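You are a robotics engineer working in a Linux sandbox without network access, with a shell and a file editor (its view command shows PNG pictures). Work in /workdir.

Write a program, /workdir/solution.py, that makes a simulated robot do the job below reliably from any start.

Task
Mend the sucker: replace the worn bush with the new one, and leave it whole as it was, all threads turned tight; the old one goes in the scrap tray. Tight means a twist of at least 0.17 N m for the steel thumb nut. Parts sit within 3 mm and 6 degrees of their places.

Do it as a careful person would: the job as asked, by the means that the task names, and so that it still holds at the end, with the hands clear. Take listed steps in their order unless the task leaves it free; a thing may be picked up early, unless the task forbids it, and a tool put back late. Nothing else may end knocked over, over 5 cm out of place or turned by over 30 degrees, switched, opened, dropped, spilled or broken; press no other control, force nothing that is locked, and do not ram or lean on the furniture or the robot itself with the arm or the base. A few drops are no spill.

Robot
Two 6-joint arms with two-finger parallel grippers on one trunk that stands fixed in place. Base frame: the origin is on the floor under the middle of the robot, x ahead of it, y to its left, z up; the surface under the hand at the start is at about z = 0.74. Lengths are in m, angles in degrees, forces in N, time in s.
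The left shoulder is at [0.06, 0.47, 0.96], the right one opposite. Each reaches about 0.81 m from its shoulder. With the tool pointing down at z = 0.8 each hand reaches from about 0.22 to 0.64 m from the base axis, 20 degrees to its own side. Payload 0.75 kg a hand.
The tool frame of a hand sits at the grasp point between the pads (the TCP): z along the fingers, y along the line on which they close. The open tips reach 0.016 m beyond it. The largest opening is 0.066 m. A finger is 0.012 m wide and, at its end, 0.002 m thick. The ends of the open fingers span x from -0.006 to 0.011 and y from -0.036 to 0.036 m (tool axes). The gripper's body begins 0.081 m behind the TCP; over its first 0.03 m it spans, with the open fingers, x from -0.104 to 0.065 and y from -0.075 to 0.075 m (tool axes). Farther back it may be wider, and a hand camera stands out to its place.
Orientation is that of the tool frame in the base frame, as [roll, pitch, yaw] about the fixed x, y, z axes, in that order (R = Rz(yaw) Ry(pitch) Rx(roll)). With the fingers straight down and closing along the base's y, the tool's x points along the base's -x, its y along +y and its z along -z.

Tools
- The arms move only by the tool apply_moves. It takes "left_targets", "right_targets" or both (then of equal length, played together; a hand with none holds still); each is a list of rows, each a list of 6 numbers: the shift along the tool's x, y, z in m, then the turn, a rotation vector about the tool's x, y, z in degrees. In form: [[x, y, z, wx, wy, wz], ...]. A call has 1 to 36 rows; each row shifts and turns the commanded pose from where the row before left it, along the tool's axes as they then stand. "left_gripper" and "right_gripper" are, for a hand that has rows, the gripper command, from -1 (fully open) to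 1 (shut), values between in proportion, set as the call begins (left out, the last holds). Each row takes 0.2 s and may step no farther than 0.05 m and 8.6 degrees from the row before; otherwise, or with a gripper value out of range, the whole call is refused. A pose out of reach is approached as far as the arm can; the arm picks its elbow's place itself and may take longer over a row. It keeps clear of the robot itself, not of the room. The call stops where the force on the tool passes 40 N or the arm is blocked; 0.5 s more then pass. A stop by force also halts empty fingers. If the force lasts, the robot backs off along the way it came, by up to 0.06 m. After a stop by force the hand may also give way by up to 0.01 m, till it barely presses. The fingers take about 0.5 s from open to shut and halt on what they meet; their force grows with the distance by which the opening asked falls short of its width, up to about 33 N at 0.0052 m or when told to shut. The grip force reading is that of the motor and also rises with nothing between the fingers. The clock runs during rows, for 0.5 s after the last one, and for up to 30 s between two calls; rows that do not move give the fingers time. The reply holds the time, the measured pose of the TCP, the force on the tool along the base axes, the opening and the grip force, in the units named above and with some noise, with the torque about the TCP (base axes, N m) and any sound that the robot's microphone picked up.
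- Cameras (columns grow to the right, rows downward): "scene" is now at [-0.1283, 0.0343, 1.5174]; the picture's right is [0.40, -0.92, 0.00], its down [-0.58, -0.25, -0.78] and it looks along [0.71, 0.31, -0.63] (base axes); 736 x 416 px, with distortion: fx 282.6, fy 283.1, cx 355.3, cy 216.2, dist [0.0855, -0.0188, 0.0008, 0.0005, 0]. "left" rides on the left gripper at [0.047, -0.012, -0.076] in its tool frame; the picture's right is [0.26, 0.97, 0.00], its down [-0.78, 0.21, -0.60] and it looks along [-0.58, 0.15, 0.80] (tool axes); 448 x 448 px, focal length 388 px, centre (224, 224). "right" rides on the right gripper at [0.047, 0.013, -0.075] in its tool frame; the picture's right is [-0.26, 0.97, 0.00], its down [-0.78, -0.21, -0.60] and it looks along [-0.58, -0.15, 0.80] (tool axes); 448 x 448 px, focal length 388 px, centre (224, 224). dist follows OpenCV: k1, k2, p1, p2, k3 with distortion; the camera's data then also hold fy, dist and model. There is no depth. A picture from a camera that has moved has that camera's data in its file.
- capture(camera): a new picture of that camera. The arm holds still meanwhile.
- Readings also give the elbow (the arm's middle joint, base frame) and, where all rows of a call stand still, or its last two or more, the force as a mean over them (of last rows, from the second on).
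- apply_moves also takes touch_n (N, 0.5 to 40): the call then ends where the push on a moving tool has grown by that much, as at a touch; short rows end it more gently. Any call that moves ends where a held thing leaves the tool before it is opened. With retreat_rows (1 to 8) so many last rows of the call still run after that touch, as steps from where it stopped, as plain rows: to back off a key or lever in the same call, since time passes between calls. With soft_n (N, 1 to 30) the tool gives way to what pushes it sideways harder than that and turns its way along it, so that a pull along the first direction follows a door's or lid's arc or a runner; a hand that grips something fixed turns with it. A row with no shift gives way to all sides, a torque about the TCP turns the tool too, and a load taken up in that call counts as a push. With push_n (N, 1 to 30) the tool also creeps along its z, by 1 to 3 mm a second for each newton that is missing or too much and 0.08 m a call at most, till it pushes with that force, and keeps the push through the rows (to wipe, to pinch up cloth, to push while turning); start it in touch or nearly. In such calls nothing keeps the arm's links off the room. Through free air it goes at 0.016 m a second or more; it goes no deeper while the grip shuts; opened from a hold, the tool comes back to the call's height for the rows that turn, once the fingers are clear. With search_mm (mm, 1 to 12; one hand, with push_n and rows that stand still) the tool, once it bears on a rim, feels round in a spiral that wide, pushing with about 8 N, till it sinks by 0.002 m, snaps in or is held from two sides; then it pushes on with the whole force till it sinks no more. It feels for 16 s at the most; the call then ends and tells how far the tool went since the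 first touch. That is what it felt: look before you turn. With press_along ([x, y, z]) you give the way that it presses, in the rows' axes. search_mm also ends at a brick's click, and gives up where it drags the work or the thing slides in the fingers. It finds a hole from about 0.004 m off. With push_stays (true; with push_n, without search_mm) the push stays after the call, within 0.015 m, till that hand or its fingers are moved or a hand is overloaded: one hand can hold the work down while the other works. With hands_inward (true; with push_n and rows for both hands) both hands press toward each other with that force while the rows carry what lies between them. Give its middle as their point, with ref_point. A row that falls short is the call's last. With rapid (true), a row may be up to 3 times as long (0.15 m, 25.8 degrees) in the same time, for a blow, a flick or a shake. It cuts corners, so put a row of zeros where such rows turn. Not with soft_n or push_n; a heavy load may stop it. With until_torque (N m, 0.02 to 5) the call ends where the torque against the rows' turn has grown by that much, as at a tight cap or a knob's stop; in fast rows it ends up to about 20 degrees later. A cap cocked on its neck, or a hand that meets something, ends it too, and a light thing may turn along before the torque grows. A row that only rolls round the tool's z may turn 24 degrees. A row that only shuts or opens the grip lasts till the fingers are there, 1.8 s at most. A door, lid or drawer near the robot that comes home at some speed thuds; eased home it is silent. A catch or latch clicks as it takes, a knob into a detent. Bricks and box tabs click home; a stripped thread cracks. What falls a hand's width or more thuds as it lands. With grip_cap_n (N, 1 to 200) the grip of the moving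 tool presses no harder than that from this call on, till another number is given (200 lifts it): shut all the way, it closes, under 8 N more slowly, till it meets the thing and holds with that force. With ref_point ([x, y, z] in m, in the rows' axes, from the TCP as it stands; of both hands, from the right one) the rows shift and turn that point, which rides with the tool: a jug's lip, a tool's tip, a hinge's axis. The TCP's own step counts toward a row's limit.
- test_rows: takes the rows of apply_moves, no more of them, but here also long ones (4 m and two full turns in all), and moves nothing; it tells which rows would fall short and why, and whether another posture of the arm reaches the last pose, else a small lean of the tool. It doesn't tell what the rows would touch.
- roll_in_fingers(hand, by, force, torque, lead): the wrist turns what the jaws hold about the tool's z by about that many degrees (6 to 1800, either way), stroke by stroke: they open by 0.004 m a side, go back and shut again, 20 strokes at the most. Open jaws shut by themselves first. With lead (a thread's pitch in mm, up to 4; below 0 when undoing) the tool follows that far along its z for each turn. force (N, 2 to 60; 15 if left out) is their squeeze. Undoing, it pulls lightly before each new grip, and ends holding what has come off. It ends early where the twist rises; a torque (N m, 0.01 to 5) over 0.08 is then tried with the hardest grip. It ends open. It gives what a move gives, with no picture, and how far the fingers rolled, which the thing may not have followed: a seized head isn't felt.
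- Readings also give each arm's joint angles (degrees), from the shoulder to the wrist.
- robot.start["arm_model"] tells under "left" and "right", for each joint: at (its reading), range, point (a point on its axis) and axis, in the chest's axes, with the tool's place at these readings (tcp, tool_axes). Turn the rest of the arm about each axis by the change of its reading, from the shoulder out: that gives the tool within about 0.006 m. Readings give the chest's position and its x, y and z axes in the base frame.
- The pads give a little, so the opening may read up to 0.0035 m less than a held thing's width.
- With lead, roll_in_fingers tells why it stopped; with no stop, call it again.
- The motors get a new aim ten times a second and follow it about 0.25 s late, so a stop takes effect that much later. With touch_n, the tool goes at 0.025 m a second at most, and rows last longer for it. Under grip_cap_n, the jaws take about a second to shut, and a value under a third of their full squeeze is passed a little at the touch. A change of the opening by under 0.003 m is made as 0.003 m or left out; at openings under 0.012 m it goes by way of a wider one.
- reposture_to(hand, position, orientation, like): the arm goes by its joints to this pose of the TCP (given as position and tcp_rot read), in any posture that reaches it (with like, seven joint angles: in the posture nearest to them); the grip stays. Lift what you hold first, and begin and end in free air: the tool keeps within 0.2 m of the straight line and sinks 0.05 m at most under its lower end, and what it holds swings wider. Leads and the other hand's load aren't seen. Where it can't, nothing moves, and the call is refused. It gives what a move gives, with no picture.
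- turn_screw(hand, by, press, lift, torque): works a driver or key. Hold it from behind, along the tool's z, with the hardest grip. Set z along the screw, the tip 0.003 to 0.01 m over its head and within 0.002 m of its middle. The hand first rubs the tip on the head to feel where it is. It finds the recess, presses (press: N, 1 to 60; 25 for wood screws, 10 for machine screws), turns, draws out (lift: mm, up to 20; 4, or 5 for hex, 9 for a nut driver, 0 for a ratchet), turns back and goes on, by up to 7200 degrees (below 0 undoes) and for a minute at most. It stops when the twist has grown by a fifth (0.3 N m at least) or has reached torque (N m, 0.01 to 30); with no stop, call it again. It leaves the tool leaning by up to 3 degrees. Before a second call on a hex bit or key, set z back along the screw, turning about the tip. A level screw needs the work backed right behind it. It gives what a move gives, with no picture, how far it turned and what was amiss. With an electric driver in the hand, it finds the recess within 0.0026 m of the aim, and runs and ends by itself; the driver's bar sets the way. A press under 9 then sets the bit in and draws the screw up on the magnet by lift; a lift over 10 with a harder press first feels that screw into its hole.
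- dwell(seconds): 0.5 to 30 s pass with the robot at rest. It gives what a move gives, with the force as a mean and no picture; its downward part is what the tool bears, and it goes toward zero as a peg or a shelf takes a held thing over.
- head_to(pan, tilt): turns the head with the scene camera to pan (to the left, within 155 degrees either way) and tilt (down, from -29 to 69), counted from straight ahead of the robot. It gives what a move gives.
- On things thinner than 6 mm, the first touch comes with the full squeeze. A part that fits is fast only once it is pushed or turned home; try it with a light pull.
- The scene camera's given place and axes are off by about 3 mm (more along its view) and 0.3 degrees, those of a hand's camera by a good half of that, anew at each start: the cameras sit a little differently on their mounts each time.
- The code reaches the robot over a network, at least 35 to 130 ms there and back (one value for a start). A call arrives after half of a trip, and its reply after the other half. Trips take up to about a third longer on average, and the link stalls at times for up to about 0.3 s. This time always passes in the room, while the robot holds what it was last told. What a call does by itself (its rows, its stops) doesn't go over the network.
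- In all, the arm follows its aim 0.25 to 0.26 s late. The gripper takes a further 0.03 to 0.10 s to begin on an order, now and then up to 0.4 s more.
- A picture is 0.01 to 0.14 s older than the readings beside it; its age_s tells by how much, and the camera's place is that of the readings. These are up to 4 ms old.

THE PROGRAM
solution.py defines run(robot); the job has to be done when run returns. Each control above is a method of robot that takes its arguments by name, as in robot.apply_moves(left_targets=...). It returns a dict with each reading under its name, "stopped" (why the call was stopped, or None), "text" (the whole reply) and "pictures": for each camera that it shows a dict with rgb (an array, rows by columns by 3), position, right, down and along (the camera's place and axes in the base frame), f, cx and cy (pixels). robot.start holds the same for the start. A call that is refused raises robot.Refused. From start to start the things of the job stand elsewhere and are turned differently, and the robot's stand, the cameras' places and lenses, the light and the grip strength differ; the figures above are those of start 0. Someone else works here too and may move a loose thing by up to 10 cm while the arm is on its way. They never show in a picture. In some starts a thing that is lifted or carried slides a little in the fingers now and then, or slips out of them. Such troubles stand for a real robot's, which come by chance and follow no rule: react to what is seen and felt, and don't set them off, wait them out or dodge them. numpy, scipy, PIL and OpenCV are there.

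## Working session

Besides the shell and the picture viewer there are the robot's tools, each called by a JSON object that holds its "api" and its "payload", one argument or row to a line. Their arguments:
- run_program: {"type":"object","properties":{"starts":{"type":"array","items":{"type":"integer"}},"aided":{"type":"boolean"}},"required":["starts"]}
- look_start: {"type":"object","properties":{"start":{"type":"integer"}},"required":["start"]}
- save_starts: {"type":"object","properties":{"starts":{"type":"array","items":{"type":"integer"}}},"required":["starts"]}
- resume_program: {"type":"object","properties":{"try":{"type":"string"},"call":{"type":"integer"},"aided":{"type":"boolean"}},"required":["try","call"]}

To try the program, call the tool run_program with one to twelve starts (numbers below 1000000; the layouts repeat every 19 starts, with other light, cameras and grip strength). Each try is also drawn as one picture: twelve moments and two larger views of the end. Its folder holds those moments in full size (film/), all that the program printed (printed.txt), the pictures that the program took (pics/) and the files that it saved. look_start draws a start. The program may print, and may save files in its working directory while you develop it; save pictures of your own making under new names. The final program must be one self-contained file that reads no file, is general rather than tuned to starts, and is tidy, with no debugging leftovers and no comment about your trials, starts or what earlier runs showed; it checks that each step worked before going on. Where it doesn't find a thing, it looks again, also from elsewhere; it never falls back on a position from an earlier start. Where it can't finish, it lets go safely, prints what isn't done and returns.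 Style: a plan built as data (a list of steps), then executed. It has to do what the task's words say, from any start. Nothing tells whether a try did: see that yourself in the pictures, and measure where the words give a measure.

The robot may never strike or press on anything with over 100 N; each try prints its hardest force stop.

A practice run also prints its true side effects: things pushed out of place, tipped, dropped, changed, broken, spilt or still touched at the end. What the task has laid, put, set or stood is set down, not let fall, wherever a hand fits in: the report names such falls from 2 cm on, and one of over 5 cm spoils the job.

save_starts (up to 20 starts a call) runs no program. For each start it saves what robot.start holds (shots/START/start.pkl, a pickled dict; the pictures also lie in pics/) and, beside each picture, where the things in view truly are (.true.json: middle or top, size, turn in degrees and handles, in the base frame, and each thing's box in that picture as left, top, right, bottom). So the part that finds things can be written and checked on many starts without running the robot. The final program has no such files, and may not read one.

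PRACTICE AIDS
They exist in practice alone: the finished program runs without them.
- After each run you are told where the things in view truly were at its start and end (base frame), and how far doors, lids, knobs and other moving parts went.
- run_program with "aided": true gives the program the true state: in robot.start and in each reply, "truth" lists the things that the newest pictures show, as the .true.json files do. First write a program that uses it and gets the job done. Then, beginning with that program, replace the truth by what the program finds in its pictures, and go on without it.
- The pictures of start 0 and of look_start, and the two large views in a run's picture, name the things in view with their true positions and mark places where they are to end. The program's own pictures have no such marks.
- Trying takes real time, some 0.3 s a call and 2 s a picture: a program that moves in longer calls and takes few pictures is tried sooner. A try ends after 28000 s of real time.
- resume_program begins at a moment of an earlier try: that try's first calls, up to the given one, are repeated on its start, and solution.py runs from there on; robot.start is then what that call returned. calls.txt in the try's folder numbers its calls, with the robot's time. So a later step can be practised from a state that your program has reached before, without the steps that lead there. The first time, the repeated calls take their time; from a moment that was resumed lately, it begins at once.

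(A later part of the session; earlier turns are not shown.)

```bash
cd /workdir && cat src/p3_arm.py
```

```text
# ---------------------------------------------------------------- the arm

JOINTS = [0, 1, 3, 4, 5, 6]
FULL_OPENING = 66.0
TRAVEL_HEIGHT = TABLE + 170
SAG = np.radians([0, -0.2, 0.2, -0.4, 0, 0.2])
REST = np.radians([0, 0.4, -0.1, 0, 0.3, -0.1])
LARGEST_LAG = np.radians([0.7, 11, 8, 1.3, 1.1, 2.5])
DEAD_ZONE = np.radians([0.04, 0.05, 0.08, 0.15, 0.12, 0.3])
STIFFNESS = 1000 * np.array([43, 265, 227, 10.6, 37, 10.4])
EFFORT_PER_NEWTON = {1: 2.2, -1: 1.0}
FORCE_LIMIT = 38.0
LOCAL_ERROR = spread_of([1.0] * 3, [0.3] * 3)
MOVE_ERROR = spread_of([0.3] * 3, [0.1] * 3)


class Chain:
    """The arm's kinematics, as its motors read."""

    def __init__(self, start, side):
        model = start["arm_model"][side]
        chest = pose(np.array(start["chest axes"]).T, 1000 * np.array(start["chest position"]))
        self.home = np.radians(model["at"])[JOINTS]
        self.limits = np.radians(model["range"])[JOINTS]
        self.points = apply(chest, 1000 * np.array(model["point"])[JOINTS])
        axes = np.array(model["axis"])[JOINTS] @ chest[:3, :3].T
        self.axes = axes / np.linalg.norm(axes, axis=1)[:, None]
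        self.tool = chest @ pose(Rotation.from_matrix(np.array(model["tool_axes"]).T).as_matrix(),
                                 1000 * np.array(model["tcp"]))
        self.shoulder = self.points[1]
        self.wrist = apply(inv(self.tool), self.points[4])
        self.length = np.linalg.norm(self.points[2] - self.shoulder) + np.linalg.norm(self.points[4] - self.points[2])

    def forward(self, angles):
        """The tool's pose and its Jacobian."""
        frame, axes, points = np.eye(4), [], []
        for axis, point, turn in zip(self.axes, self.points, angles - self.home):
            axes.append(frame[:3, :3] @ axis)
            points.append(apply(frame, point))
            frame = frame @ twist(np.r_[0, 0, 0, axis * turn], point)
        frame = frame @ self.tool
        return frame, np.vstack([np.cross(axes, frame[:3, 3] - points).T, np.transpose(axes)])

    def inverse(self, target, angles):
        scale = np.r_[1, 1, 1, 300, 300, 300]
        for _ in range(40):
            frame, jacobian = self.forward(angles)
            miss, jacobian = gap(target, frame) * scale, jacobian * scale[:, None]
            if np.abs(miss).max() < 0.005:
                break
            step = np.linalg.solve(jacobian.T @ jacobian + np.eye(6), jacobian.T @ miss)
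            angles = angles + step * min(1, 0.3 / np.abs(step).max())
        return angles

    def spare(self, tool):
        """By how much the wrist could go farther out before the arm is stretched."""
        arm = apply(tool, self.wrist) - self.shoulder
        distance = np.linalg.norm(arm)
        bend = max(np.radians(7), np.radians(11.5) - np.arcsin(arm[2] / distance))
        return self.length * np.cos(bend) - distance

    def within_reach(self, tool):
        """The pose itself, or the pose drawn in toward the shoulder till the arm reaches it."""
        inward = (self.shoulder - apply(tool, self.wrist)) * [1, 1, 0]
        for _ in range(4):
            tool = shift(*inward / np.linalg.norm(inward) * max(0, -self.spare(tool))) @ tool
        return tool


class Arm:
    """One arm. Poses given to it and told by it are true ones, as far as its camera has shown.

    The error of its readings is kept in a Kalman filter: an offset of each joint, a misplacement
    of the world about `anchor`, and a rest that holds only near the last picture.
    """

    def __init__(self, robot, side):
        self.robot, self.side = robot, side
        self.chain = Chain(robot.start, side)
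        self.take(robot.start)
        self.command = self.read
        self.opening, self.holding = FULL_OPENING, 0.0
        self.free_effort = {1: 16.0, -1: -4.0}
        self.anchor, self.last_seen = np.zeros(3), self.read
        self.error = np.zeros(18)
        self.spread = np.diag(np.r_[np.full(6, np.radians(2)), 6, 6, 3, np.radians([0.3, 0.3, 3]),
                                    np.sqrt(np.diag(LOCAL_ERROR))] ** 2)
        self.mount = inv(self.read) @ camera_pose(robot.start["pictures"][side])

    def take(self, reply):
        self.reply = reply
        turn = Rotation.from_euler("xyz", reply[self.side + "_tcp_rot"], degrees=True)
        self.read = pose(turn.as_matrix(), 1000 * np.array(reply[self.side + "_position"]))
        self.angles = self.chain.inverse(self.read, np.radians(reply[self.side + "_joint angles"])[JOINTS])
        self.width = 1000 * reply[self.side + "_gripper_width"]

    # -- readings and truth

    def nearness(self, read):
        step = gap(read, self.last_seen)
        return np.exp(-(np.linalg.norm(step[:3]) + 150 * np.linalg.norm(step[3:])) / 200)

    def sensitivity(self, read):
        """How the filter's state moves the tool at a read pose."""
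        jacobian = self.chain.forward(self.chain.inverse(self.chain.within_reach(read), self.angles))[1]
        world = np.eye(6)
        world[:3, 3:] = -cross_matrix(read[:3, 3] - self.anchor)
        return np.hstack([jacobian, world, self.nearness(read) * np.eye(6)])

    @property
    def tool(self):
        return nudged(self.read, self.sensitivity(self.read) @ self.error)

    def reading_for(self, tool):
        read = tool
        for _ in range(2):
            read = nudged(tool, -self.sensitivity(read) @ self.error)
        return read

    def doubt(self):
        """Move the filter on to the present pose; gives the covariance of the tool's pose."""
        keep = np.r_[np.ones(12), np.full(6, self.nearness(self.read))]
        self.error, self.spread = self.error * keep, self.spread * np.outer(keep, keep)
        self.spread[12:, 12:] += (1 - keep[-1] ** 2) * LOCAL_ERROR + MOVE_ERROR
        self.last_seen = self.read
        h = self.sensitivity(self.read)
        return h @ self.spread @ h.T

    def learn(self, tool, information):
        """Take in a tool pose that was fitted with the filter's own prediction as its prior."""
        h = self.sensitivity(self.read)
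        prior = h @ self.spread @ h.T
        gain = self.spread @ h.T @ np.linalg.inv(prior)
        self.error = self.error + gain @ (gap(tool, self.read) - h @ self.error)
        self.spread = self.spread - gain @ (prior - np.linalg.inv(np.linalg.inv(prior) + information)) @ gain.T

    def shed_world_error(self):
        """Drop the level misplacement of the world; gives the motion that makes up for it."""
        level = self.error[6:12] * [1, 1, 0, 0, 0, 1]
        self.error[6:12] -= level
        return twist(-level, self.anchor)

    def look(self):
        view = View(self.robot.capture(camera=self.side)["pictures"][self.side])
        view.hide_fingers(inv(self.mount), self.width)
        view.camera = self.tool @ self.mount
        return view

    def find_mount(self):
        """Correct the camera's place on the hand by where it sees the open fingers."""
        view = View(self.robot.capture(camera=self.side)["pictures"][self.side])
        found = view.fit([([finger_outline(self.width)], np.eye(4))], inv(self.mount),
                         spread_of([2, 2, 2], [0.05] * 3), (0, 0, 10), reach=24, swing=True)
        if found.score > 0.6:
            self.mount = inv(found.frame)
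        return found.score > 0.6

    # -- moving

    def send(self, commands, opening=None, **options):
        """Play command poses, one a row; an early stop leaves the command where the hand is."""
        for first in range(0, len(commands), 36):
            rows = []
            for command in commands[first:first + 36]:
                step = inv(self.command) @ command
                rows.append([*(step[:3, 3] / 1000).tolist(), *np.degrees(logm(step[:3, :3])).tolist()])
                self.command = command
            if opening is not None:
                self.opening = float(np.clip(opening, 0, FULL_OPENING))
                options[self.side + "_gripper"] = 1 - 2 * self.opening / FULL_OPENING
            self.take(self.robot.apply_moves(**{self.side + "_targets": rows}, **options))
            if self.reply["stopped"] or "push_n" in options or "out of reach" in self.reply["text"]:
                self.command = self.read
            if self.width < 0.7 * self.holding:
                self.holding = 0.0
                raise Slip("the part has left the fingers")
            if self.reply["stopped"]:
                return False
        return True

    def straight(self, start, end, stride):
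        step = gap(end, start)
        n = int(np.ceil(max(np.linalg.norm(step[:3]) / stride, np.degrees(np.linalg.norm(step[3:])) / 7, 0.1)))
        return [self.chain.within_reach(nudged(start, step * (k + 1) / n)) for k in range(n)]

    def command_for(self, tool):
        read = self.chain.within_reach(self.reading_for(tool))
        return self.chain.forward(self.chain.inverse(read, self.angles) - SAG)[0]

    def move(self, tool, stride=15, **options):
        """Go straight to a pose, to within what the joints' friction leaves."""
        return self.send(self.straight(self.command, self.command_for(tool), stride), **options)

    def move_by(self, x=0.0, y=0.0, z=0.0, stride=10, **options):
        return self.send(self.straight(self.command, shift(x, y, z) @ self.command, stride), **options)

    def travel(self, tool, height=TRAVEL_HEIGHT, **options):
        """Go up, across above everything, and down to a pose."""
        end = self.command_for(tool)
        lift = height - (self.tool[2, 3] - self.read[2, 3])
        tops = [shift(z=max(0, lift - c[2, 3])) @ c for c in (self.command, end)]
        rows = self.straight(self.command, tops[0], 20)
        tops = [self.chain.within_reach(top) for top in tops]
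        a, b = (self.chain.inverse(top, self.angles) for top in tops)
        step = gap(tops[1], tops[0])
        n = 1 + int(max(np.linalg.norm(step[:3]) / 25, np.degrees(np.abs(b - a).max()) / 4,
                        np.degrees(np.linalg.norm(step[3:])) / 5))
        for k in range(1, n + 1):
            row = self.chain.forward(a + (b - a) * k / n)[0]
            rows.append(self.chain.within_reach(shift(z=max(0, lift - row[2, 3])) @ row))
        rows += self.straight(shift(z=tops[1][2, 3] - end[2, 3]) @ end, end, 15)
        if not self.send(rows, **options):
            raise Trouble(f"the {self.side} hand was stopped on its way: {self.reply['stopped']}")
        self.free_effort[-1] = np.clip(self.effort(), -9, self.free_effort[-1])

    def grip(self, opening, rows=3, **options):
        self.send([self.command] * rows, opening, **options)

    def miss(self, tool, point):
        """How far a point that rides with the tool is from where the pose would put it."""
        return apply(tool, point) - apply(self.tool, point)

    def bearing(self, point=PADS):
        """The joint offsets with which the hand pulls a point straight up with one newton."""
        frame, jacobian = self.chain.forward(self.angles)
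        return jacobian.T @ np.r_[UP, np.cross(frame[:3, :3] @ point, UP)] / STIFFNESS

    def aims(self):
        return self.chain.inverse(self.command, self.angles)

    def effort(self):
        """The upward pull, in newtons, that the shoulder spends on its friction and on the work."""
        return (self.aims() + SAG - self.angles)[1] / self.bearing()[1]

    def twisting(self):
        """The clockwise twist, in N m, that the wrist spends on its friction and on the work."""
        sense = np.sign(self.chain.forward(self.angles)[1][3:, 5] @ self.read[:3, 2])
        return sense * (self.aims() + REST - self.angles)[5] * STIFFNESS[5] / 1000

    def angles_for(self, tool):
        return self.chain.inverse(self.chain.within_reach(self.reading_for(tool)), self.angles)

    def drive(self, aims, rows=1, wait=0, **options):
        """Take the command to these joint angles, after so many rows of standing still."""
        start = self.aims()
        rows = max(rows, int(np.ceil(np.max(np.degrees(np.abs(aims - start)) / [2, 2, 3, 4, 4, 8]))))
        path = [self.chain.forward(start + (aims - start) * (k + 1) / rows)[0] for k in range(rows)]
        return self.send([self.command] * wait + path, **options)

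    def roll(self, degrees, rise=0.0, wait=0, stride=23, **options):
        """Roll the hand; positive is clockwise as seen from above."""
        n = int(np.ceil(abs(degrees) / stride))
        rows = [shift(z=rise * k / n) @ self.command @ yawed(degrees * k / n) for k in range(1, n + 1)]
        return self.send([self.command] * wait + rows, **options)

    def relax(self):
        """Take the strain out of all joints."""
        self.drive(self.angles - REST)

    def held_back(self, aims):
        """Aims with the weak joints kept near where they are, so that nothing is forced sideways."""
        return np.clip(aims, self.angles - REST - LARGEST_LAG, self.angles - REST + LARGEST_LAG)

    def settle(self, tool, point=PADS, level=0.8, tries=12):
        """Work a point of the hand onto the upright through its place in a pose.

        The fine work is left to the two wrist joints, each pushed on a little till it slips.
        """
        for _ in range(tries):
            miss = self.miss(tool, point)
            if np.hypot(*miss[:2]) <= level:
                return True
            aims = self.aims()
            if np.hypot(*miss[:2]) > 2.5:
                aims += 0.8 * (self.angles_for(shift(z=-miss[2]) @ tool) - self.angles)
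            else:
                jacobian = self.chain.forward(self.angles)[1][:2, 3:5]
                need = np.linalg.solve(jacobian, miss[:2])
                wanted = np.abs(need) * np.linalg.norm(jacobian, axis=0) > 0.65 * level
                aims[3:5] += wanted * np.sign(need) * np.maximum(0.7 * np.abs(need), np.radians(0.12))
            self.drive(self.held_back(aims))
        return False

    def creep(self, tool, point=PADS, force=5.0, stride=3.0, wiggle=0.0, near=0.6):
        """Work straight up or down to a pose with at most this force beyond the arm's friction.

        Gives the distance that is left. A wiggle of the wrist keeps a sliding part from jamming.
        """
        way = np.sign(self.miss(tool, point)[2])
        free, gearing = self.free_effort[way], EFFORT_PER_NEWTON[way]
        aims = self.aims()
        if way * (free - self.effort()) > 8:
            aims += (free - 4 * way - self.effort()) * self.bearing(point)
        progress, turned, idle = stride, 0.0, 0
        for _ in range(int(2 * abs(self.miss(tool, point)[2]) / stride + force) + 20):
            left = way * self.miss(tool, point)[2]
            if left <= near or idle >= 2:
                break
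            here = shift(z=-way * left) @ tool
            step = min(stride, 0.5 + 0.7 * left)
            rest = self.angles_for(here)
            ahead = self.angles_for(shift(z=way * step) @ here) - rest
            share = np.clip(progress / step, 0, 1)
            load = way * (self.effort() - free) / gearing
            room = min(force - load, FORCE_LIMIT - np.linalg.norm(self.reply[self.side + "_ft_force"]))
            astray = rest - self.angles
            astray[5] += turned
            aims += 0.6 * (share if load > 2 else 1) * astray * (np.abs(astray) > DEAD_ZONE)
            push = way * gearing * min(1.1 * step * (1 - share), room)
            aims = self.held_back(aims) + ahead * share + push * self.bearing(point)
            swing = -np.radians(wiggle) * (np.sign(turned) or 1) - turned
            aims[5], turned = aims[5] + swing, turned + swing
            if not self.drive(aims, 1 + int(step / 3.1)):
                break
            progress = left - way * self.miss(tool, point)[2]
            idle = idle + 1 if room < 1 and progress < 0.3 else 0
        if turned:
            self.roll(np.degrees(turned))
        return way * self.miss(tool, point)[2]
```

```bash
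cd /workdir && cat src/p5_hands.py
```

```text
# ---------------------------------------------------------------- handling the parts

GAPE = 15.0
NUT_OPENING = 33.0
TIGHT = 0.3


class Hands(Bench):
    """Taking, carrying, fitting and turning parts."""

    def tool_for(self, place, heading, hold=None):
        """The tool's pose with the held part upright at a place."""
        return yawed(heading, place[:3, 3]) @ inv(self.hold if hold is None else hold)

    def stance(self, part, place, leans=range(0, 36, 3), at_seat=False):
        """The best heading and lean of the hand for having a part at a place, and what they cost."""
        arm = self.arm
        radial = bearing_of(place[:3, 3], arm.chain.shoulder)
        headings = radial + np.arange(-90, 91, 15)
        if not part.round and not (self.held and not at_seat):
            headings = [radial + wrap(yaw_of(place) - radial, 180)]
        elif at_seat and part.swing < 90:
            middle = self.middle_heading(place)
            headings = middle + np.arange(-part.swing, part.swing + 1, 5)
        points = hand_points(part.width + GAPE)
        obstacles = [thing for thing in self.obstacles(part) if np.linalg.norm(gap(thing[1], place)[:2]) > 15]
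        rise = max(0, part.pin + 10 - part.seat[2, 3]) if at_seat else 15
        error = arm.reading_for(self.tool_for(place, radial, part.hold(0)))[:3, 3]
        error = error - self.tool_for(place, radial, part.hold(0))[:3, 3]
        options = []
        for lean in leans:
            for heading in headings:
                tool = self.tool_for(place, heading, part.hold(lean))
                spare = min(arm.chain.spare(shift(*error + UP * up) @ tool) for up in (0, rise))
                clear = 20 if at_seat else distance_to(apply(tool, points), obstacles).min()
                cost = lean + 0.05 * abs(heading - radial) + 3 * max(0, 10 - spare) + 3 * max(0, 12 - clear)
                options.append((cost, heading, lean))
        return min(options)

    def middle_heading(self, place):
        """The way along the sucker's x axis that is nearer to the arm's own bearing."""
        radial = bearing_of(place[:3, 3], self.arm.chain.shoulder)
        return radial + wrap(yaw_of(self.sucker) - radial, 180)

    def reach_for(self, part, leans=range(0, 36, 3)):
        """Put the open fingers round a part."""
        arm = self.arm
        for _ in range(4):
            if part.place is None:
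                self.search(part)
            _, heading, lean = self.stance(part, part.place, leans, part.mounted)
            hold, planned = part.hold(lean), part.place
            above = max(30, part.height - part.grip[1] + 18, part.pin - part.seat[2, 3] if part.mounted else 0)
            arm.travel(shift(z=above) @ self.grasp(part, heading, hold), opening=part.width + GAPE)
            view = self.sight()
            if not self.locate(part, view) and (part.mounted or not self.scan(part, view)):
                self.search(part)
            elif np.linalg.norm(gap(part.place, planned)[:2]) < 12:
                miss = arm.miss(shift(z=7) @ self.grasp(part, heading, hold), PADS)
                aside = shift(*miss[:2], -4) @ arm.command
                arm.send([aside] + arm.straight(aside, shift(*miss) @ arm.command, 8))
                if self.locate(part, self.sight()):
                    tool = self.grasp(part, heading, hold)
                    if arm.creep(tool, force=3, near=1) < 2.5:
                        arm.settle(tool, level=1.0)
                        self.hold, self.heading, self.lean = hold, heading, lean
                        return
        raise Trouble(f"the fingers could not be put round the {part.name}")

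    def grasp(self, part, heading, hold):
        """The tool's pose for taking a part where it is now."""
        if not part.round:
            heading += wrap(yaw_of(part.place) - heading, 180)
        return self.tool_for(shift(*apply(part.place, UP * part.grip[1]) - UP * part.grip[1]), heading, hold)

    def shut_on(self, part):
        arm = self.arm
        arm.grip(0)
        if not part.width - 4.5 < arm.width < part.width + 1.5:
            arm.grip(part.width + GAPE)
            raise Slip(f"the fingers missed the {part.name}")
        arm.relax()
        arm.holding = arm.width
        self.hold = shift(*(inv(arm.tool) @ part.place)[:3, 3] * [1, 0, 1]) @ pose(self.hold[:3, :3])
        self.held, part.firm = part, False

    def let_go(self, above=30):
        """Open the fingers and draw them up."""
        arm, part = self.arm, self.held
        arm.relax()
        part.place, self.held, arm.holding = arm.tool @ self.hold, None, 0.0
        arm.grip(part.width + GAPE)
        arm.move_by(z=above, stride=8)

    def pick_up(self, part, leans=range(0, 36, 3)):
        self.reach_for(part, leans)
        self.shut_on(part)
        if part.mounted:
            self.draw_off(part)
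        else:
            self.arm.move_by(z=25, stride=8)

    def draw_off(self, part):
        """Lift the held part off its pin."""
        arm = self.arm
        top = apply(self.piston.place, UP * self.piston.height)[2] if part.pin == PISTON_TOP else TABLE + part.pin
        rise = max(top, TABLE + PISTON_TOP + 9 if part.pin == PISTON_TOP else 0) + 4 - part.place[2, 3]
        if arm.creep(shift(z=rise) @ arm.tool, force=part.force, stride=4, wiggle=part.wiggle, near=2) > 4:
            self.let_go(rise)
            raise Slip(f"the {part.name} did not come off")
        part.mounted = False

    def free_spot(self, part, near, arms):
        """The bare place nearest to a point where the arms can easily set down or take a part."""
        cells, room = Scene.GRID[::3, ::3].reshape(-1, 2), self.room[::3, ::3].ravel()
        points = np.c_[cells, np.full(len(cells), TABLE)]
        clear = np.minimum(room, distance_to(points, self.obstacles(part)))
        cost = np.linalg.norm(cells - near[:2], axis=1) + 20 * np.maximum(0, part.radius + 42 - clear)
        cost += 20 * np.maximum(0, 125 - np.linalg.norm(cells - self.sucker[:2, 3], axis=1))
        for arm in arms:
            cost += 5 * np.maximum(0, np.abs(np.linalg.norm(cells - arm.chain.shoulder[:2], axis=1) - 440) - 120)
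        return shift(*points[cost.argmin()])

    def set_down(self, place, play=4, ground=plain):
        """Stand the held part at a place, by feel."""
        arm, part = self.arm, self.held
        _, heading, _ = self.stance(part, place, [self.lean])
        arm.travel(shift(z=6 + play) @ self.tool_for(place, heading))
        view = self.sight()
        if view.lacks(apply(inv(view.camera) @ place, circle(0, 0, part.radius + 8)[:, :3]), ground, self.solids(view)):
            raise Trouble(f"the place for the {part.name} is not as it was")
        depth = part.place[2, 3] - place[2, 3] + play
        if arm.creep(shift(z=-depth) @ arm.tool, self.hold[:3, 3], force=3, stride=4) > 2 * play + 4:
            raise Trouble(f"something is in the way of the {part.name}")
        self.let_go()
        part.place = shift(z=place[2, 3] - part.place[2, 3]) @ upright(part.place)

    def park(self):
        """Stand the held part on the bench, between the sucker and the robot."""
        part = self.held
        toward = yawed(bearing_of(self.arm.chain.shoulder, self.sucker[:3, 3]), self.sucker[:3, 3])
        self.set_down(self.free_spot(part, apply(toward, np.array([125, 0, 0])), [self.arm]))
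        if not self.locate(part, self.sight()):
            self.search(part)

    def pin_of(self, part, view):
        """The top of the pin that a part goes over, as a place."""
        if part.pin == PISTON_TOP:
            self.locate(self.piston, view)
            return self.piston.place @ shift(z=self.piston.height)
        return self.seat_of(part, part.pin - part.seat[2, 3])

    def thread_on(self, part, depth):
        """Bring the held part over its pin and so far down it."""
        arm, heading = self.arm, self.heading
        view = self.sight()
        for k in range(9):
            pin = self.pin_of(part, view)
            arm.creep(self.tool_for(shift(z=2) @ pin, heading), self.hold[:3, 3], force=3, near=1)
            view = self.sight()
            aside = yawed(137 * k) @ shift(0.5 * np.sqrt(k))
            pin = shift(*aside[:3, 3]) @ self.pin_of(part, view)
            arm.settle(self.tool_for(pin, heading), self.hold[:3, 3], level=0.4)
            left = arm.creep(self.tool_for(shift(z=-depth) @ pin, heading), self.hold[:3, 3], force=2, stride=2,
                             wiggle=min(part.wiggle, 4))
            view = self.sight()
            if part.place[2, 3] < self.pin_of(part, view)[2, 3] - 2.5:
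                part.mounted = True
                return
        raise Trouble(f"the {part.name} does not go onto its pin")

    def push_home(self, part):
        """Work the held part down its pin into its seat."""
        arm = self.arm
        for k in range(9):
            aside = yawed(137 * k) @ shift(0.7 * np.sqrt(k))
            seat = shift(*aside[:3, 3]) @ self.seat_of(part, -1.5)
            force = part.force * min(1, (k + 1) / 4)
            arm.creep(self.tool_for(seat, self.heading), self.hold[:3, 3], force=force, wiggle=part.wiggle)
            self.sight()
            if self.rise_of(part) < 1.2:
                return
            arm.relax()
        raise Trouble(f"the {part.name} does not go home")

    def carry_to_pin(self, part):
        """Fetch a part and hold it over its pin."""
        arm, seat = self.arm, self.seat_of(part)
        lean = self.stance(part, seat, at_seat=True)[2]
        if self.held is not part:
            self.pick_up(part, range(lean, 36, 3))
        if self.lean > lean + 9:
            self.park()
            self.pick_up(part, range(lean, 36, 3))
        self.sight()
        self.heading = self.stance(part, seat, [self.lean], at_seat=True)[1]
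        top = PISTON_TOP + self.rise_of(self.piston) if part.pin == PISTON_TOP or not part.round else part.pin
        arm.travel(self.tool_for(self.seat_of(part, top + 14 - part.seat[2, 3]), self.heading))

    def stroke_start(self, nut, way):
        """The tool's pose where a stroke begins; way is 1 for doing up and -1 for undoing."""
        tool = self.tool_for(self.seat_of(nut, self.rise_of(nut)), self.heading, nut.hold(self.lean))
        return tool @ yawed(self.heading - self.middle_heading(nut.place) - 45 * way)

    def steady(self, nut, way):
        """Have the open hand round a nut where a stroke begins, and without strain."""
        arm, tool = self.arm, self.stroke_start(nut, way)
        turn = yaw_of(inv(arm.tool) @ tool)
        if abs(turn) > 5:
            arm.roll(turn, opening=NUT_OPENING)
        for _ in range(3):
            miss = arm.miss(tool, PADS)
            if np.hypot(*miss[:2]) < 2 and abs(miss[2]) < 2.2:
                return
            if abs(miss[2]) > 1.5:
                arm.creep(tool, force=2, stride=2, near=1.2)
            arm.settle(tool, level=1.2, tries=4)
            arm.relax()

    def stroke(self, nut, way, **options):
        """Give a nut a quarter turn; gives the twist that the wrist had at its end."""
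        arm = self.arm
        self.steady(nut, way)
        rise = np.clip(self.rise_of(nut) - way * THREAD_PITCH / 4, 0, THREAD_LENGTH)
        arm.roll(90 * way, rise - self.rise_of(nut), wait=2, opening=0, **options)
        torque = way * arm.twisting()
        arm.roll(-90 * way, wait=2, opening=NUT_OPENING)
        nut.place = self.seat_of(nut, rise)
        return torque
```

```bash
cd /workdir && cat src/p6_job.py src/p7_run.py src/dev.py
```

```text
# ---------------------------------------------------------------- the steps of the job
# Each step goes on from whatever state it finds, so that it can be tried again.

class Job(Hands):

    def stow(self, arm):
        """Draw an arm back before its own shoulder."""
        tool = pose(leaning(0), [330, arm.chain.shoulder[1] * 0.77, TABLE + 260])
        arm.travel(tool)

    def survey(self):
        """Find the sucker, the tray, the new bush and the bare parts of the bench."""
        scenes = [Scene(self.robot.start["pictures"]["scene"])]
        suckers = scenes[0].suckers()
        if not suckers:
            for arm in self.arms.values():
                self.stow(arm)
            scenes.append(self.scene())
            suckers = scenes[-1].suckers()
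        if not suckers:
            raise Trouble("the sucker is nowhere to be seen")
        self.sucker = suckers[0]
        self.arm, self.helper = sorted(self.arms.values(), key=lambda arm: np.linalg.norm(arm.chain.shoulder - self.sucker[:3, 3]))
        self.stow(self.helper)
        scenes.append(self.scene())
        self.mount_all()
        if not self.calibrate():
            raise Trouble("the hand's camera does not show the sucker")
        self.sucker = self.arm.shed_world_error() @ self.sucker
        self.mount_all()
        self.room = np.maximum(scenes[0].room(), scenes[-1].room())
        for scene in scenes:
            self.tray = next(iter(scene.trays()), self.tray)
            bushes = [place for place in scene.bushes() if 40 < np.linalg.norm(gap(place, self.sucker)[:2]) < 330]
            self.parts["new bush"].place = next(iter(bushes), self.parts["new bush"].place)

    def mount_all(self):
        for part in self.parts.values():
            if part.name != "new bush":
                part.place, part.mounted, part.firm = self.seat_of(part), True, True

    def take_off(self, name):
        part = self.parts[name]
        if name == "cup":
            self.piston.firm = self.parts["ring"].firm = False
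        if part.mounted and self.held is not part:
            self.pick_up(part)
        if self.held:
            self.park()

    def press_piston(self):
        """Push the piston down into the body and set it upright."""
        arm, piston = self.arm, self.piston
        for _ in range(3):
            if not self.locate(piston, self.look_at(self.sucker[:3, 3] + UP * 80, 150)):
                raise Trouble("the piston is not to be seen")
            tip = apply(inv(self.sucker) @ piston.place, UP * piston.height)
            if tip[2] < PISTON_TOP + 2 and np.hypot(*tip[:2]) < 4:
                return
            self.reach_for(piston)
            self.shut_on(piston)
            arm.creep(self.tool_for(self.seat_of(piston, -1), self.heading), force=piston.force, wiggle=piston.wiggle)
            self.let_go()
            piston.place = self.seat_of(piston)
        raise Trouble("the piston does not go down")

    def unscrew(self, name):
        arm, nut = self.arm, self.parts[name]
        if nut.mounted:
            self.reach_for(nut)
            nut.firm = False
            arm.relax()
            for _ in range(int(4 * max(0, THREAD_LENGTH - self.rise_of(nut)) / THREAD_PITCH) + 3):
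                self.stroke(nut, -1)
            self.locate(nut, self.sight())
            self.steady(nut, -1)
            self.shut_on(nut)
            arm.roll(self.middle_heading(nut.place) - 45 - self.heading)
            self.draw_off(nut)
        if self.held:
            self.park()

    def find_tray(self):
        """Look where the tray is now; gives how far it has moved."""
        last, self.tray = self.tray, next(iter(self.scene().trays()), None)
        if self.tray is None:
            self.stow(self.arm)
            self.tray = next(iter(self.scene().trays()), None)
        if self.tray is None:
            raise Trouble("the scrap tray is nowhere to be seen")
        return np.inf if last is None else np.linalg.norm(gap(self.tray, last)[:2])

    def change_hands(self):
        self.stow(self.arm)
        self.arm, self.helper = self.helper, self.arm

    def scrap(self, name):
        """Take a part off and put it in the scrap tray, with the other hand if it lies too far."""
        part = self.parts[name]
        if self.tray is None:
            self.find_tray()
        if part.mounted and self.held is not part:
            lean = self.stance(part, self.tray)[2]
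            self.pick_up(part, range(lean if lean <= 12 else 0, 36, 3))
        if self.held and self.stance(part, self.tray)[2] > self.lean + 3:
            between = (self.sucker[:3, 3] + self.tray[:3, 3]) / 2
            self.set_down(self.free_spot(part, between, self.arms.values()))
        if not self.held:
            if self.stance(part, self.tray)[2] > 12:
                self.change_hands()
                self.calibrate()
            self.pick_up(part, range(self.stance(part, self.tray)[2], 36, 3))
        for _ in range(3):
            heading = self.stance(part, self.tray, [self.lean])[1]
            self.arm.travel(self.tool_for(shift(z=140) @ self.tray, heading))
            if self.find_tray() < 15:
                break
        self.set_down(shift(z=TRAY_FLOOR - TABLE) @ self.tray, 10, red)
        self.sight()
        if self.arm.side == "right":
            self.change_hands()

    def put_on(self, name):
        part = self.parts[name]
        self.carry_to_pin(part)
        self.thread_on(part, 6)
        self.push_home(part)
        self.let_go(PISTON_TOP + 10 - part.seat[2, 3])
        self.locate(part, self.sight())

    def screw_on(self, name):
        arm, nut = self.arm, self.parts[name]
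        self.carry_to_pin(nut)
        self.thread_on(nut, 5.5)
        arm.roll(self.heading - self.middle_heading(nut.place) + 45)
        arm.relax()
        self.held, arm.holding = None, 0.0
        arm.grip(NUT_OPENING)
        self.locate(nut, self.sight())
        for k in range(30):
            self.stroke(nut, 1, grip_cap_n=14)
            if k % 8 == 7:
                self.locate(nut, self.sight())
        arm.grip(NUT_OPENING, grip_cap_n=200)


PLAN = [
    (Job.survey,),
    (Job.take_off, "cup"),
    (Job.take_off, "ring"),
    (Job.press_piston,),
    (Job.unscrew, "first nut"),
    (Job.unscrew, "second nut"),
    (Job.take_off, "plate"),
    (Job.scrap, "worn bush"),
    (Job.press_piston,),
    (Job.put_on, "new bush"),
    (Job.put_on, "plate"),
    (Job.screw_on, "second nut"),
    (Job.screw_on, "first nut"),
    (Job.put_on, "ring"),
    (Job.put_on, "cup"),
]


def run(robot):
    job = Job(robot)
    for step, *arguments in PLAN:
        step(job, *arguments)

import pickle as _pickle, time as _time, copy as _copy, glob as _glob, traceback as _tb
np.set_printoptions(suppress=True, linewidth=200, precision=2)
DEV = dict(n=0, truth=None, log=[], fits=[], pics=[], marks={}, base=None, depth=0, job=None)
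_trace = open('trace.txt', 'w')
def say(*a):
    print(f'{DEV["n"]:4d} ' + '  ' * DEV['depth'] + ' '.join(str(x) for x in a), file=_trace, flush=True)
def _r(x, k=1): return np.round(x, k)
def _rel(frame, point=np.zeros(3)):
    J = DEV['job']
    return apply(inv(J.sucker) @ frame, point) if J is not None and J.sucker is not None else apply(frame, point)
def _tilt(frame): return np.degrees(np.arccos(np.clip(frame[2, 2], -1, 1)))
def _true(name):
    J = DEV['job']; out = []
    for t in DEV['truth'] or []:
        if 'centre' in t and name.split()[-1] in t['name'] and ('bush' not in name or name == t['name']):
            out.append((t['centre'], t))
    return out
def _truth_text(part):
    J = DEV['job']; c = _true(part.name)
    if not c or part.place is None: return ''
    t = min(c, key=lambda p: np.linalg.norm(1000 * np.array(p[0]) - part.place[:3, 3]))[1]
    S = DEV.get('true_sucker', J.sucker)
    return f"| true {_r(apply(inv(S), 1000 * np.array(t['centre']))[:2], 0)} foot {round(t['foot_top_z'][0] * 1000 - 740)} tilt {t['tilt']}"
class _Robot:
    def __init__(s, r, start): s._r = r; s.start = start; s.Refused = r.Refused
    def __getattr__(s, name):
        f = getattr(s._r, name)
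        def call(**kw):
            DEV['n'] += 1
            r = f(**kw)
            if r.get('truth') and r.get('pictures'): DEV['truth'] = r['truth']
            DEV['log'].append((DEV['n'], name, kw, {k: v for k, v in r.items() if k != 'pictures'}))
            for cam, p in r.get('pictures', {}).items():
                DEV['pics'].append((DEV['n'], cam, {**p, 'rgb': cv2.imencode('.png', p['rgb'])[1]}))
            return r
        return call
_send = Arm.send
def _logged_send(a, commands, opening=None, **o):
    try: return _send(a, commands, opening, **o)
    finally:
        J = DEV['job']; r = a.reply; s = a.side
        t = a.tool; pt = J.hold[:3, 3] if J.held and J.arm is a else PADS
        say(f". {'foot' if pt is not PADS else 'pads'} {_r(_rel(t, pt))} hd {wrap(yaw_of(t) + 180):.0f} lag {_r(np.degrees(a.angles - a.aims() - REST))} eff {a.effort():.1f} w {a.width:.1f} g {r[s + '_grip_force']:.0f} F {_r(r[s + '_ft_force'], 0)} Tz {r[s + '_torque'][2]}",
            '!' + r['stopped'][:70] if r['stopped'] else '', '!HEARD ' + str(r['heard']) if r.get('heard') else '', '!REACH' if 'out of reach' in r['text'] else '')
Arm.send = _logged_send
_fit = View.fit
def _name(s):
    for k, v in globals().items():
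        if v is s: return k
    return '?'
def _logged_fit(self, group, prior, spread, about, others=(), reach=0, swing=False):
    found = _fit(self, group, prior, spread, about, others, reach, swing)
    DEV['fits'].append(dict(n=DEV['pics'][-1][0] if DEV['pics'] else 0, group=[(_name(s), p) for s, p in group], others=[(_name(s), p) for s, p in others],
        prior=prior, spread=spread, about=about, reach=reach, swing=swing, frame=found.frame, score=found.score, count=found.count, hidden=np.packbits(self.hidden), camera=self.camera))
    return found
View.fit = _logged_fit
def _short(v):
    if isinstance(v, Part): return v.name
    if isinstance(v, np.ndarray) and v.shape == (4, 4): return f'@{_r(_rel(v))}'
    if isinstance(v, (float, np.floating)): return f'{v:.2f}'
    if isinstance(v, tuple): return '(' + ','.join(_short(x) for x in v) + ')'
    if isinstance(v, (View, range, Scene)): return ''
    if isinstance(v, Arm): return v.side
    if isinstance(v, list): return '[..]'
    return str(v)
def _wrap(cls, name, before=True, after=None):
    f = getattr(cls, name)
    def g(s, *a, **k):
        if before: say(f'> {name}', *[_short(x) for x in a], *[f'{x}={_short(y)}' for x, y in k.items()])
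        DEV['depth'] += before; n0 = len(DEV['fits']); t0 = s.arm.tool if isinstance(s, Bench) else None
        h0 = s.hold if isinstance(s, Bench) else None
        try: r = f(s, *a, **k)
        except Trouble as e:
            DEV['depth'] -= before; say(f'< {name} RAISED {type(e).__name__} {e}'); raise
        DEV['depth'] -= before
        if after: say(f'< {name}', after(s, a, r, DEV['fits'][n0:], t0, h0))
        return r
    setattr(cls, name, g)
def _best(fits):
    f = max(fits, key=lambda f: f['score'] * np.sqrt(f['count'])); return f"{f['score']:.2f}/{f['count']}"
def _sight(s, a, r, fits, t0, h0):
    g = gap(s.arm.tool, t0)
    return f"{_best(fits[:1])} {'' if r.anchored else 'LOOSE'} corr {_r(g[:3])} {_r(np.degrees(g[3:]))}"
def _held(s, a, r, fits, t0, h0):
    p = s.held; d = inv(h0) @ s.hold; c = UP * p.grip[1]
    return f"{p.name} {_best(fits)} {'MISSED' if h0 is s.hold else ''} moved {_r(apply(d, c) - c)} {_r(np.degrees(logm(d[:3, :3])))} foot {_r(_rel(p.place))} tilt {_tilt(p.place):.1f} {_truth_text(p)}"
def _located(s, a, r, fits, t0, h0):
    p = a[0]
    return f"{p.name} {r} {_best(fits) if fits else ''} " + (f"foot {_r(_rel(p.place))} mid {_r(_rel(p.place, p.middle)[:2])} tilt {_tilt(p.place):.1f} {_truth_text(p)}" if p.place is not None else '')
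_ret = lambda s, a, r, *_: _short(r)
_wrap(Bench, 'sight', False, _sight); _wrap(Bench, 'see_held', False, _held); _wrap(Bench, 'locate', False, _located); _wrap(Bench, 'scan', False, _located)
for _n in ('creep', 'settle'): _wrap(Arm, _n, True, _ret)
_wrap(Arm, 'find_mount', False, lambda s, a, r, fits, *_: f'{r} {_best(fits)}')
for _n in ('stance', 'free_spot'): _wrap(Hands, _n, False, _ret)
_wrap(Hands, 'stroke', False, _ret)
for _c, _skip in ((Bench, ('search', 'calibrate', 'look_at')), (Hands, ('reach_for', 'let_go', 'draw_off', 'set_down', 'thread_on', 'push_home', 'carry_to_pin'))):
    for _n in _skip:
        if hasattr(_c, _n): _wrap(_c, _n)
def _plain(v):
    if isinstance(v, Part): return ('#part', v.name)
    if isinstance(v, Arm): return ('#arm', v.side)
    return _copy.deepcopy(v)
def mark(job, name):
    DEV['marks'][name] = dict(n=DEV['n'], truth=DEV['truth'], true_sucker=DEV.get('true_sucker'),
        job={k: _plain(v) for k, v in vars(job).items() if k not in ('robot', 'arms', 'parts')},
        arms={s: {k: _plain(v) for k, v in vars(a).items() if k not in ('robot', 'chain')} for s, a in job.arms.items()},
        parts={n: {k: _plain(v) for k, v in vars(p).items() if k in ('place', 'mounted', 'firm', 'done')} for n, p in job.parts.items()})
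    say(f'== {name} @call {DEV["n"]} clock {job.arm.reply["clock"]}')
def restore(job):
    m = DEV['base']
    def live(v):
        if isinstance(v, tuple) and len(v) == 2 and isinstance(v[0], str):
            if v[0] == '#part': return job.parts[v[1]]
            if v[0] == '#arm': return job.arms[v[1]]
        return v
    for k, v in m['job'].items(): setattr(job, k, live(v))
    for s, d in m['arms'].items():
        for k, v in d.items(): setattr(job.arms[s], k, live(v))
    for n, d in m['parts'].items():
        for k, v in d.items(): setattr(job.parts[n], k, live(v))
    DEV['truth'] = m['truth']
    if m['true_sucker'] is not None: DEV['true_sucker'] = m['true_sucker']
_init = Job.__init__
def _job_init(job, robot):
    _init(job, robot); DEV['job'] = job
    if DEV['base']: restore(job)
    else:
        for t in robot.start.get('truth') or []:
            if t['name'] == 'blue cover plate' and 'centre' in t: DEV['true_sucker'] = yawed(t['yaw'], [1000 * t['centre'][0], 1000 * t['centre'][1], TABLE])
Job.__init__ = _job_init
def _marked(k, f):
    def g(job, *a):
        if k not in DEV['marks']:
            mark(job, k); print(f'{k} {f.__name__} {a} @{DEV["n"]}', end='; ')
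        say('#####', f.__name__, *a); DEV['depth'] = 0
        try: return f(job, *a)
        except Trouble as e:
            say('STEP RAISED', e); print(f'[{DEV["n"]}: {e}]', end=' '); raise
    g.__name__ = f.__name__; g.__doc__ = f.__doc__
    return g
_run = run
def run(robot):
    t = _time.time()
    start = robot.start
    PLAN[:] = [(_marked(k, step[0]), *step[1:]) for k, step in enumerate(PLAN)][:globals().get('UPTO', 99)]
    if 'arm_model' not in start or start.get('clock', 0) > 0.5:
        old = _pickle.load(open(_glob.glob(f'/workdir/runs/{RESUME[0]}_*/log.pkl')[0], 'rb'))
        start = old['start']; DEV['base'] = old['marks'][RESUME[1]]; DEV['n'] = DEV['base']['n']
        PLAN[:] = PLAN[RESUME[2] if len(RESUME) > 2 else RESUME[1]:]
    try:
        _run(_Robot(robot, start))
        mark(DEV['job'], 'end')
    except Exception:
        say(_tb.format_exc()); print(_tb.format_exc()[-350:])
    finally:
        print('\ncalls', DEV['n'], 'pictures', len(DEV['pics']), 'real', round(_time.time() - t), 'clock', DEV['job'].arm.reply['clock'])
        DEV['start'] = start; DEV['job'] = None
        _pickle.dump(DEV, open('log.pkl', 'wb'))
```

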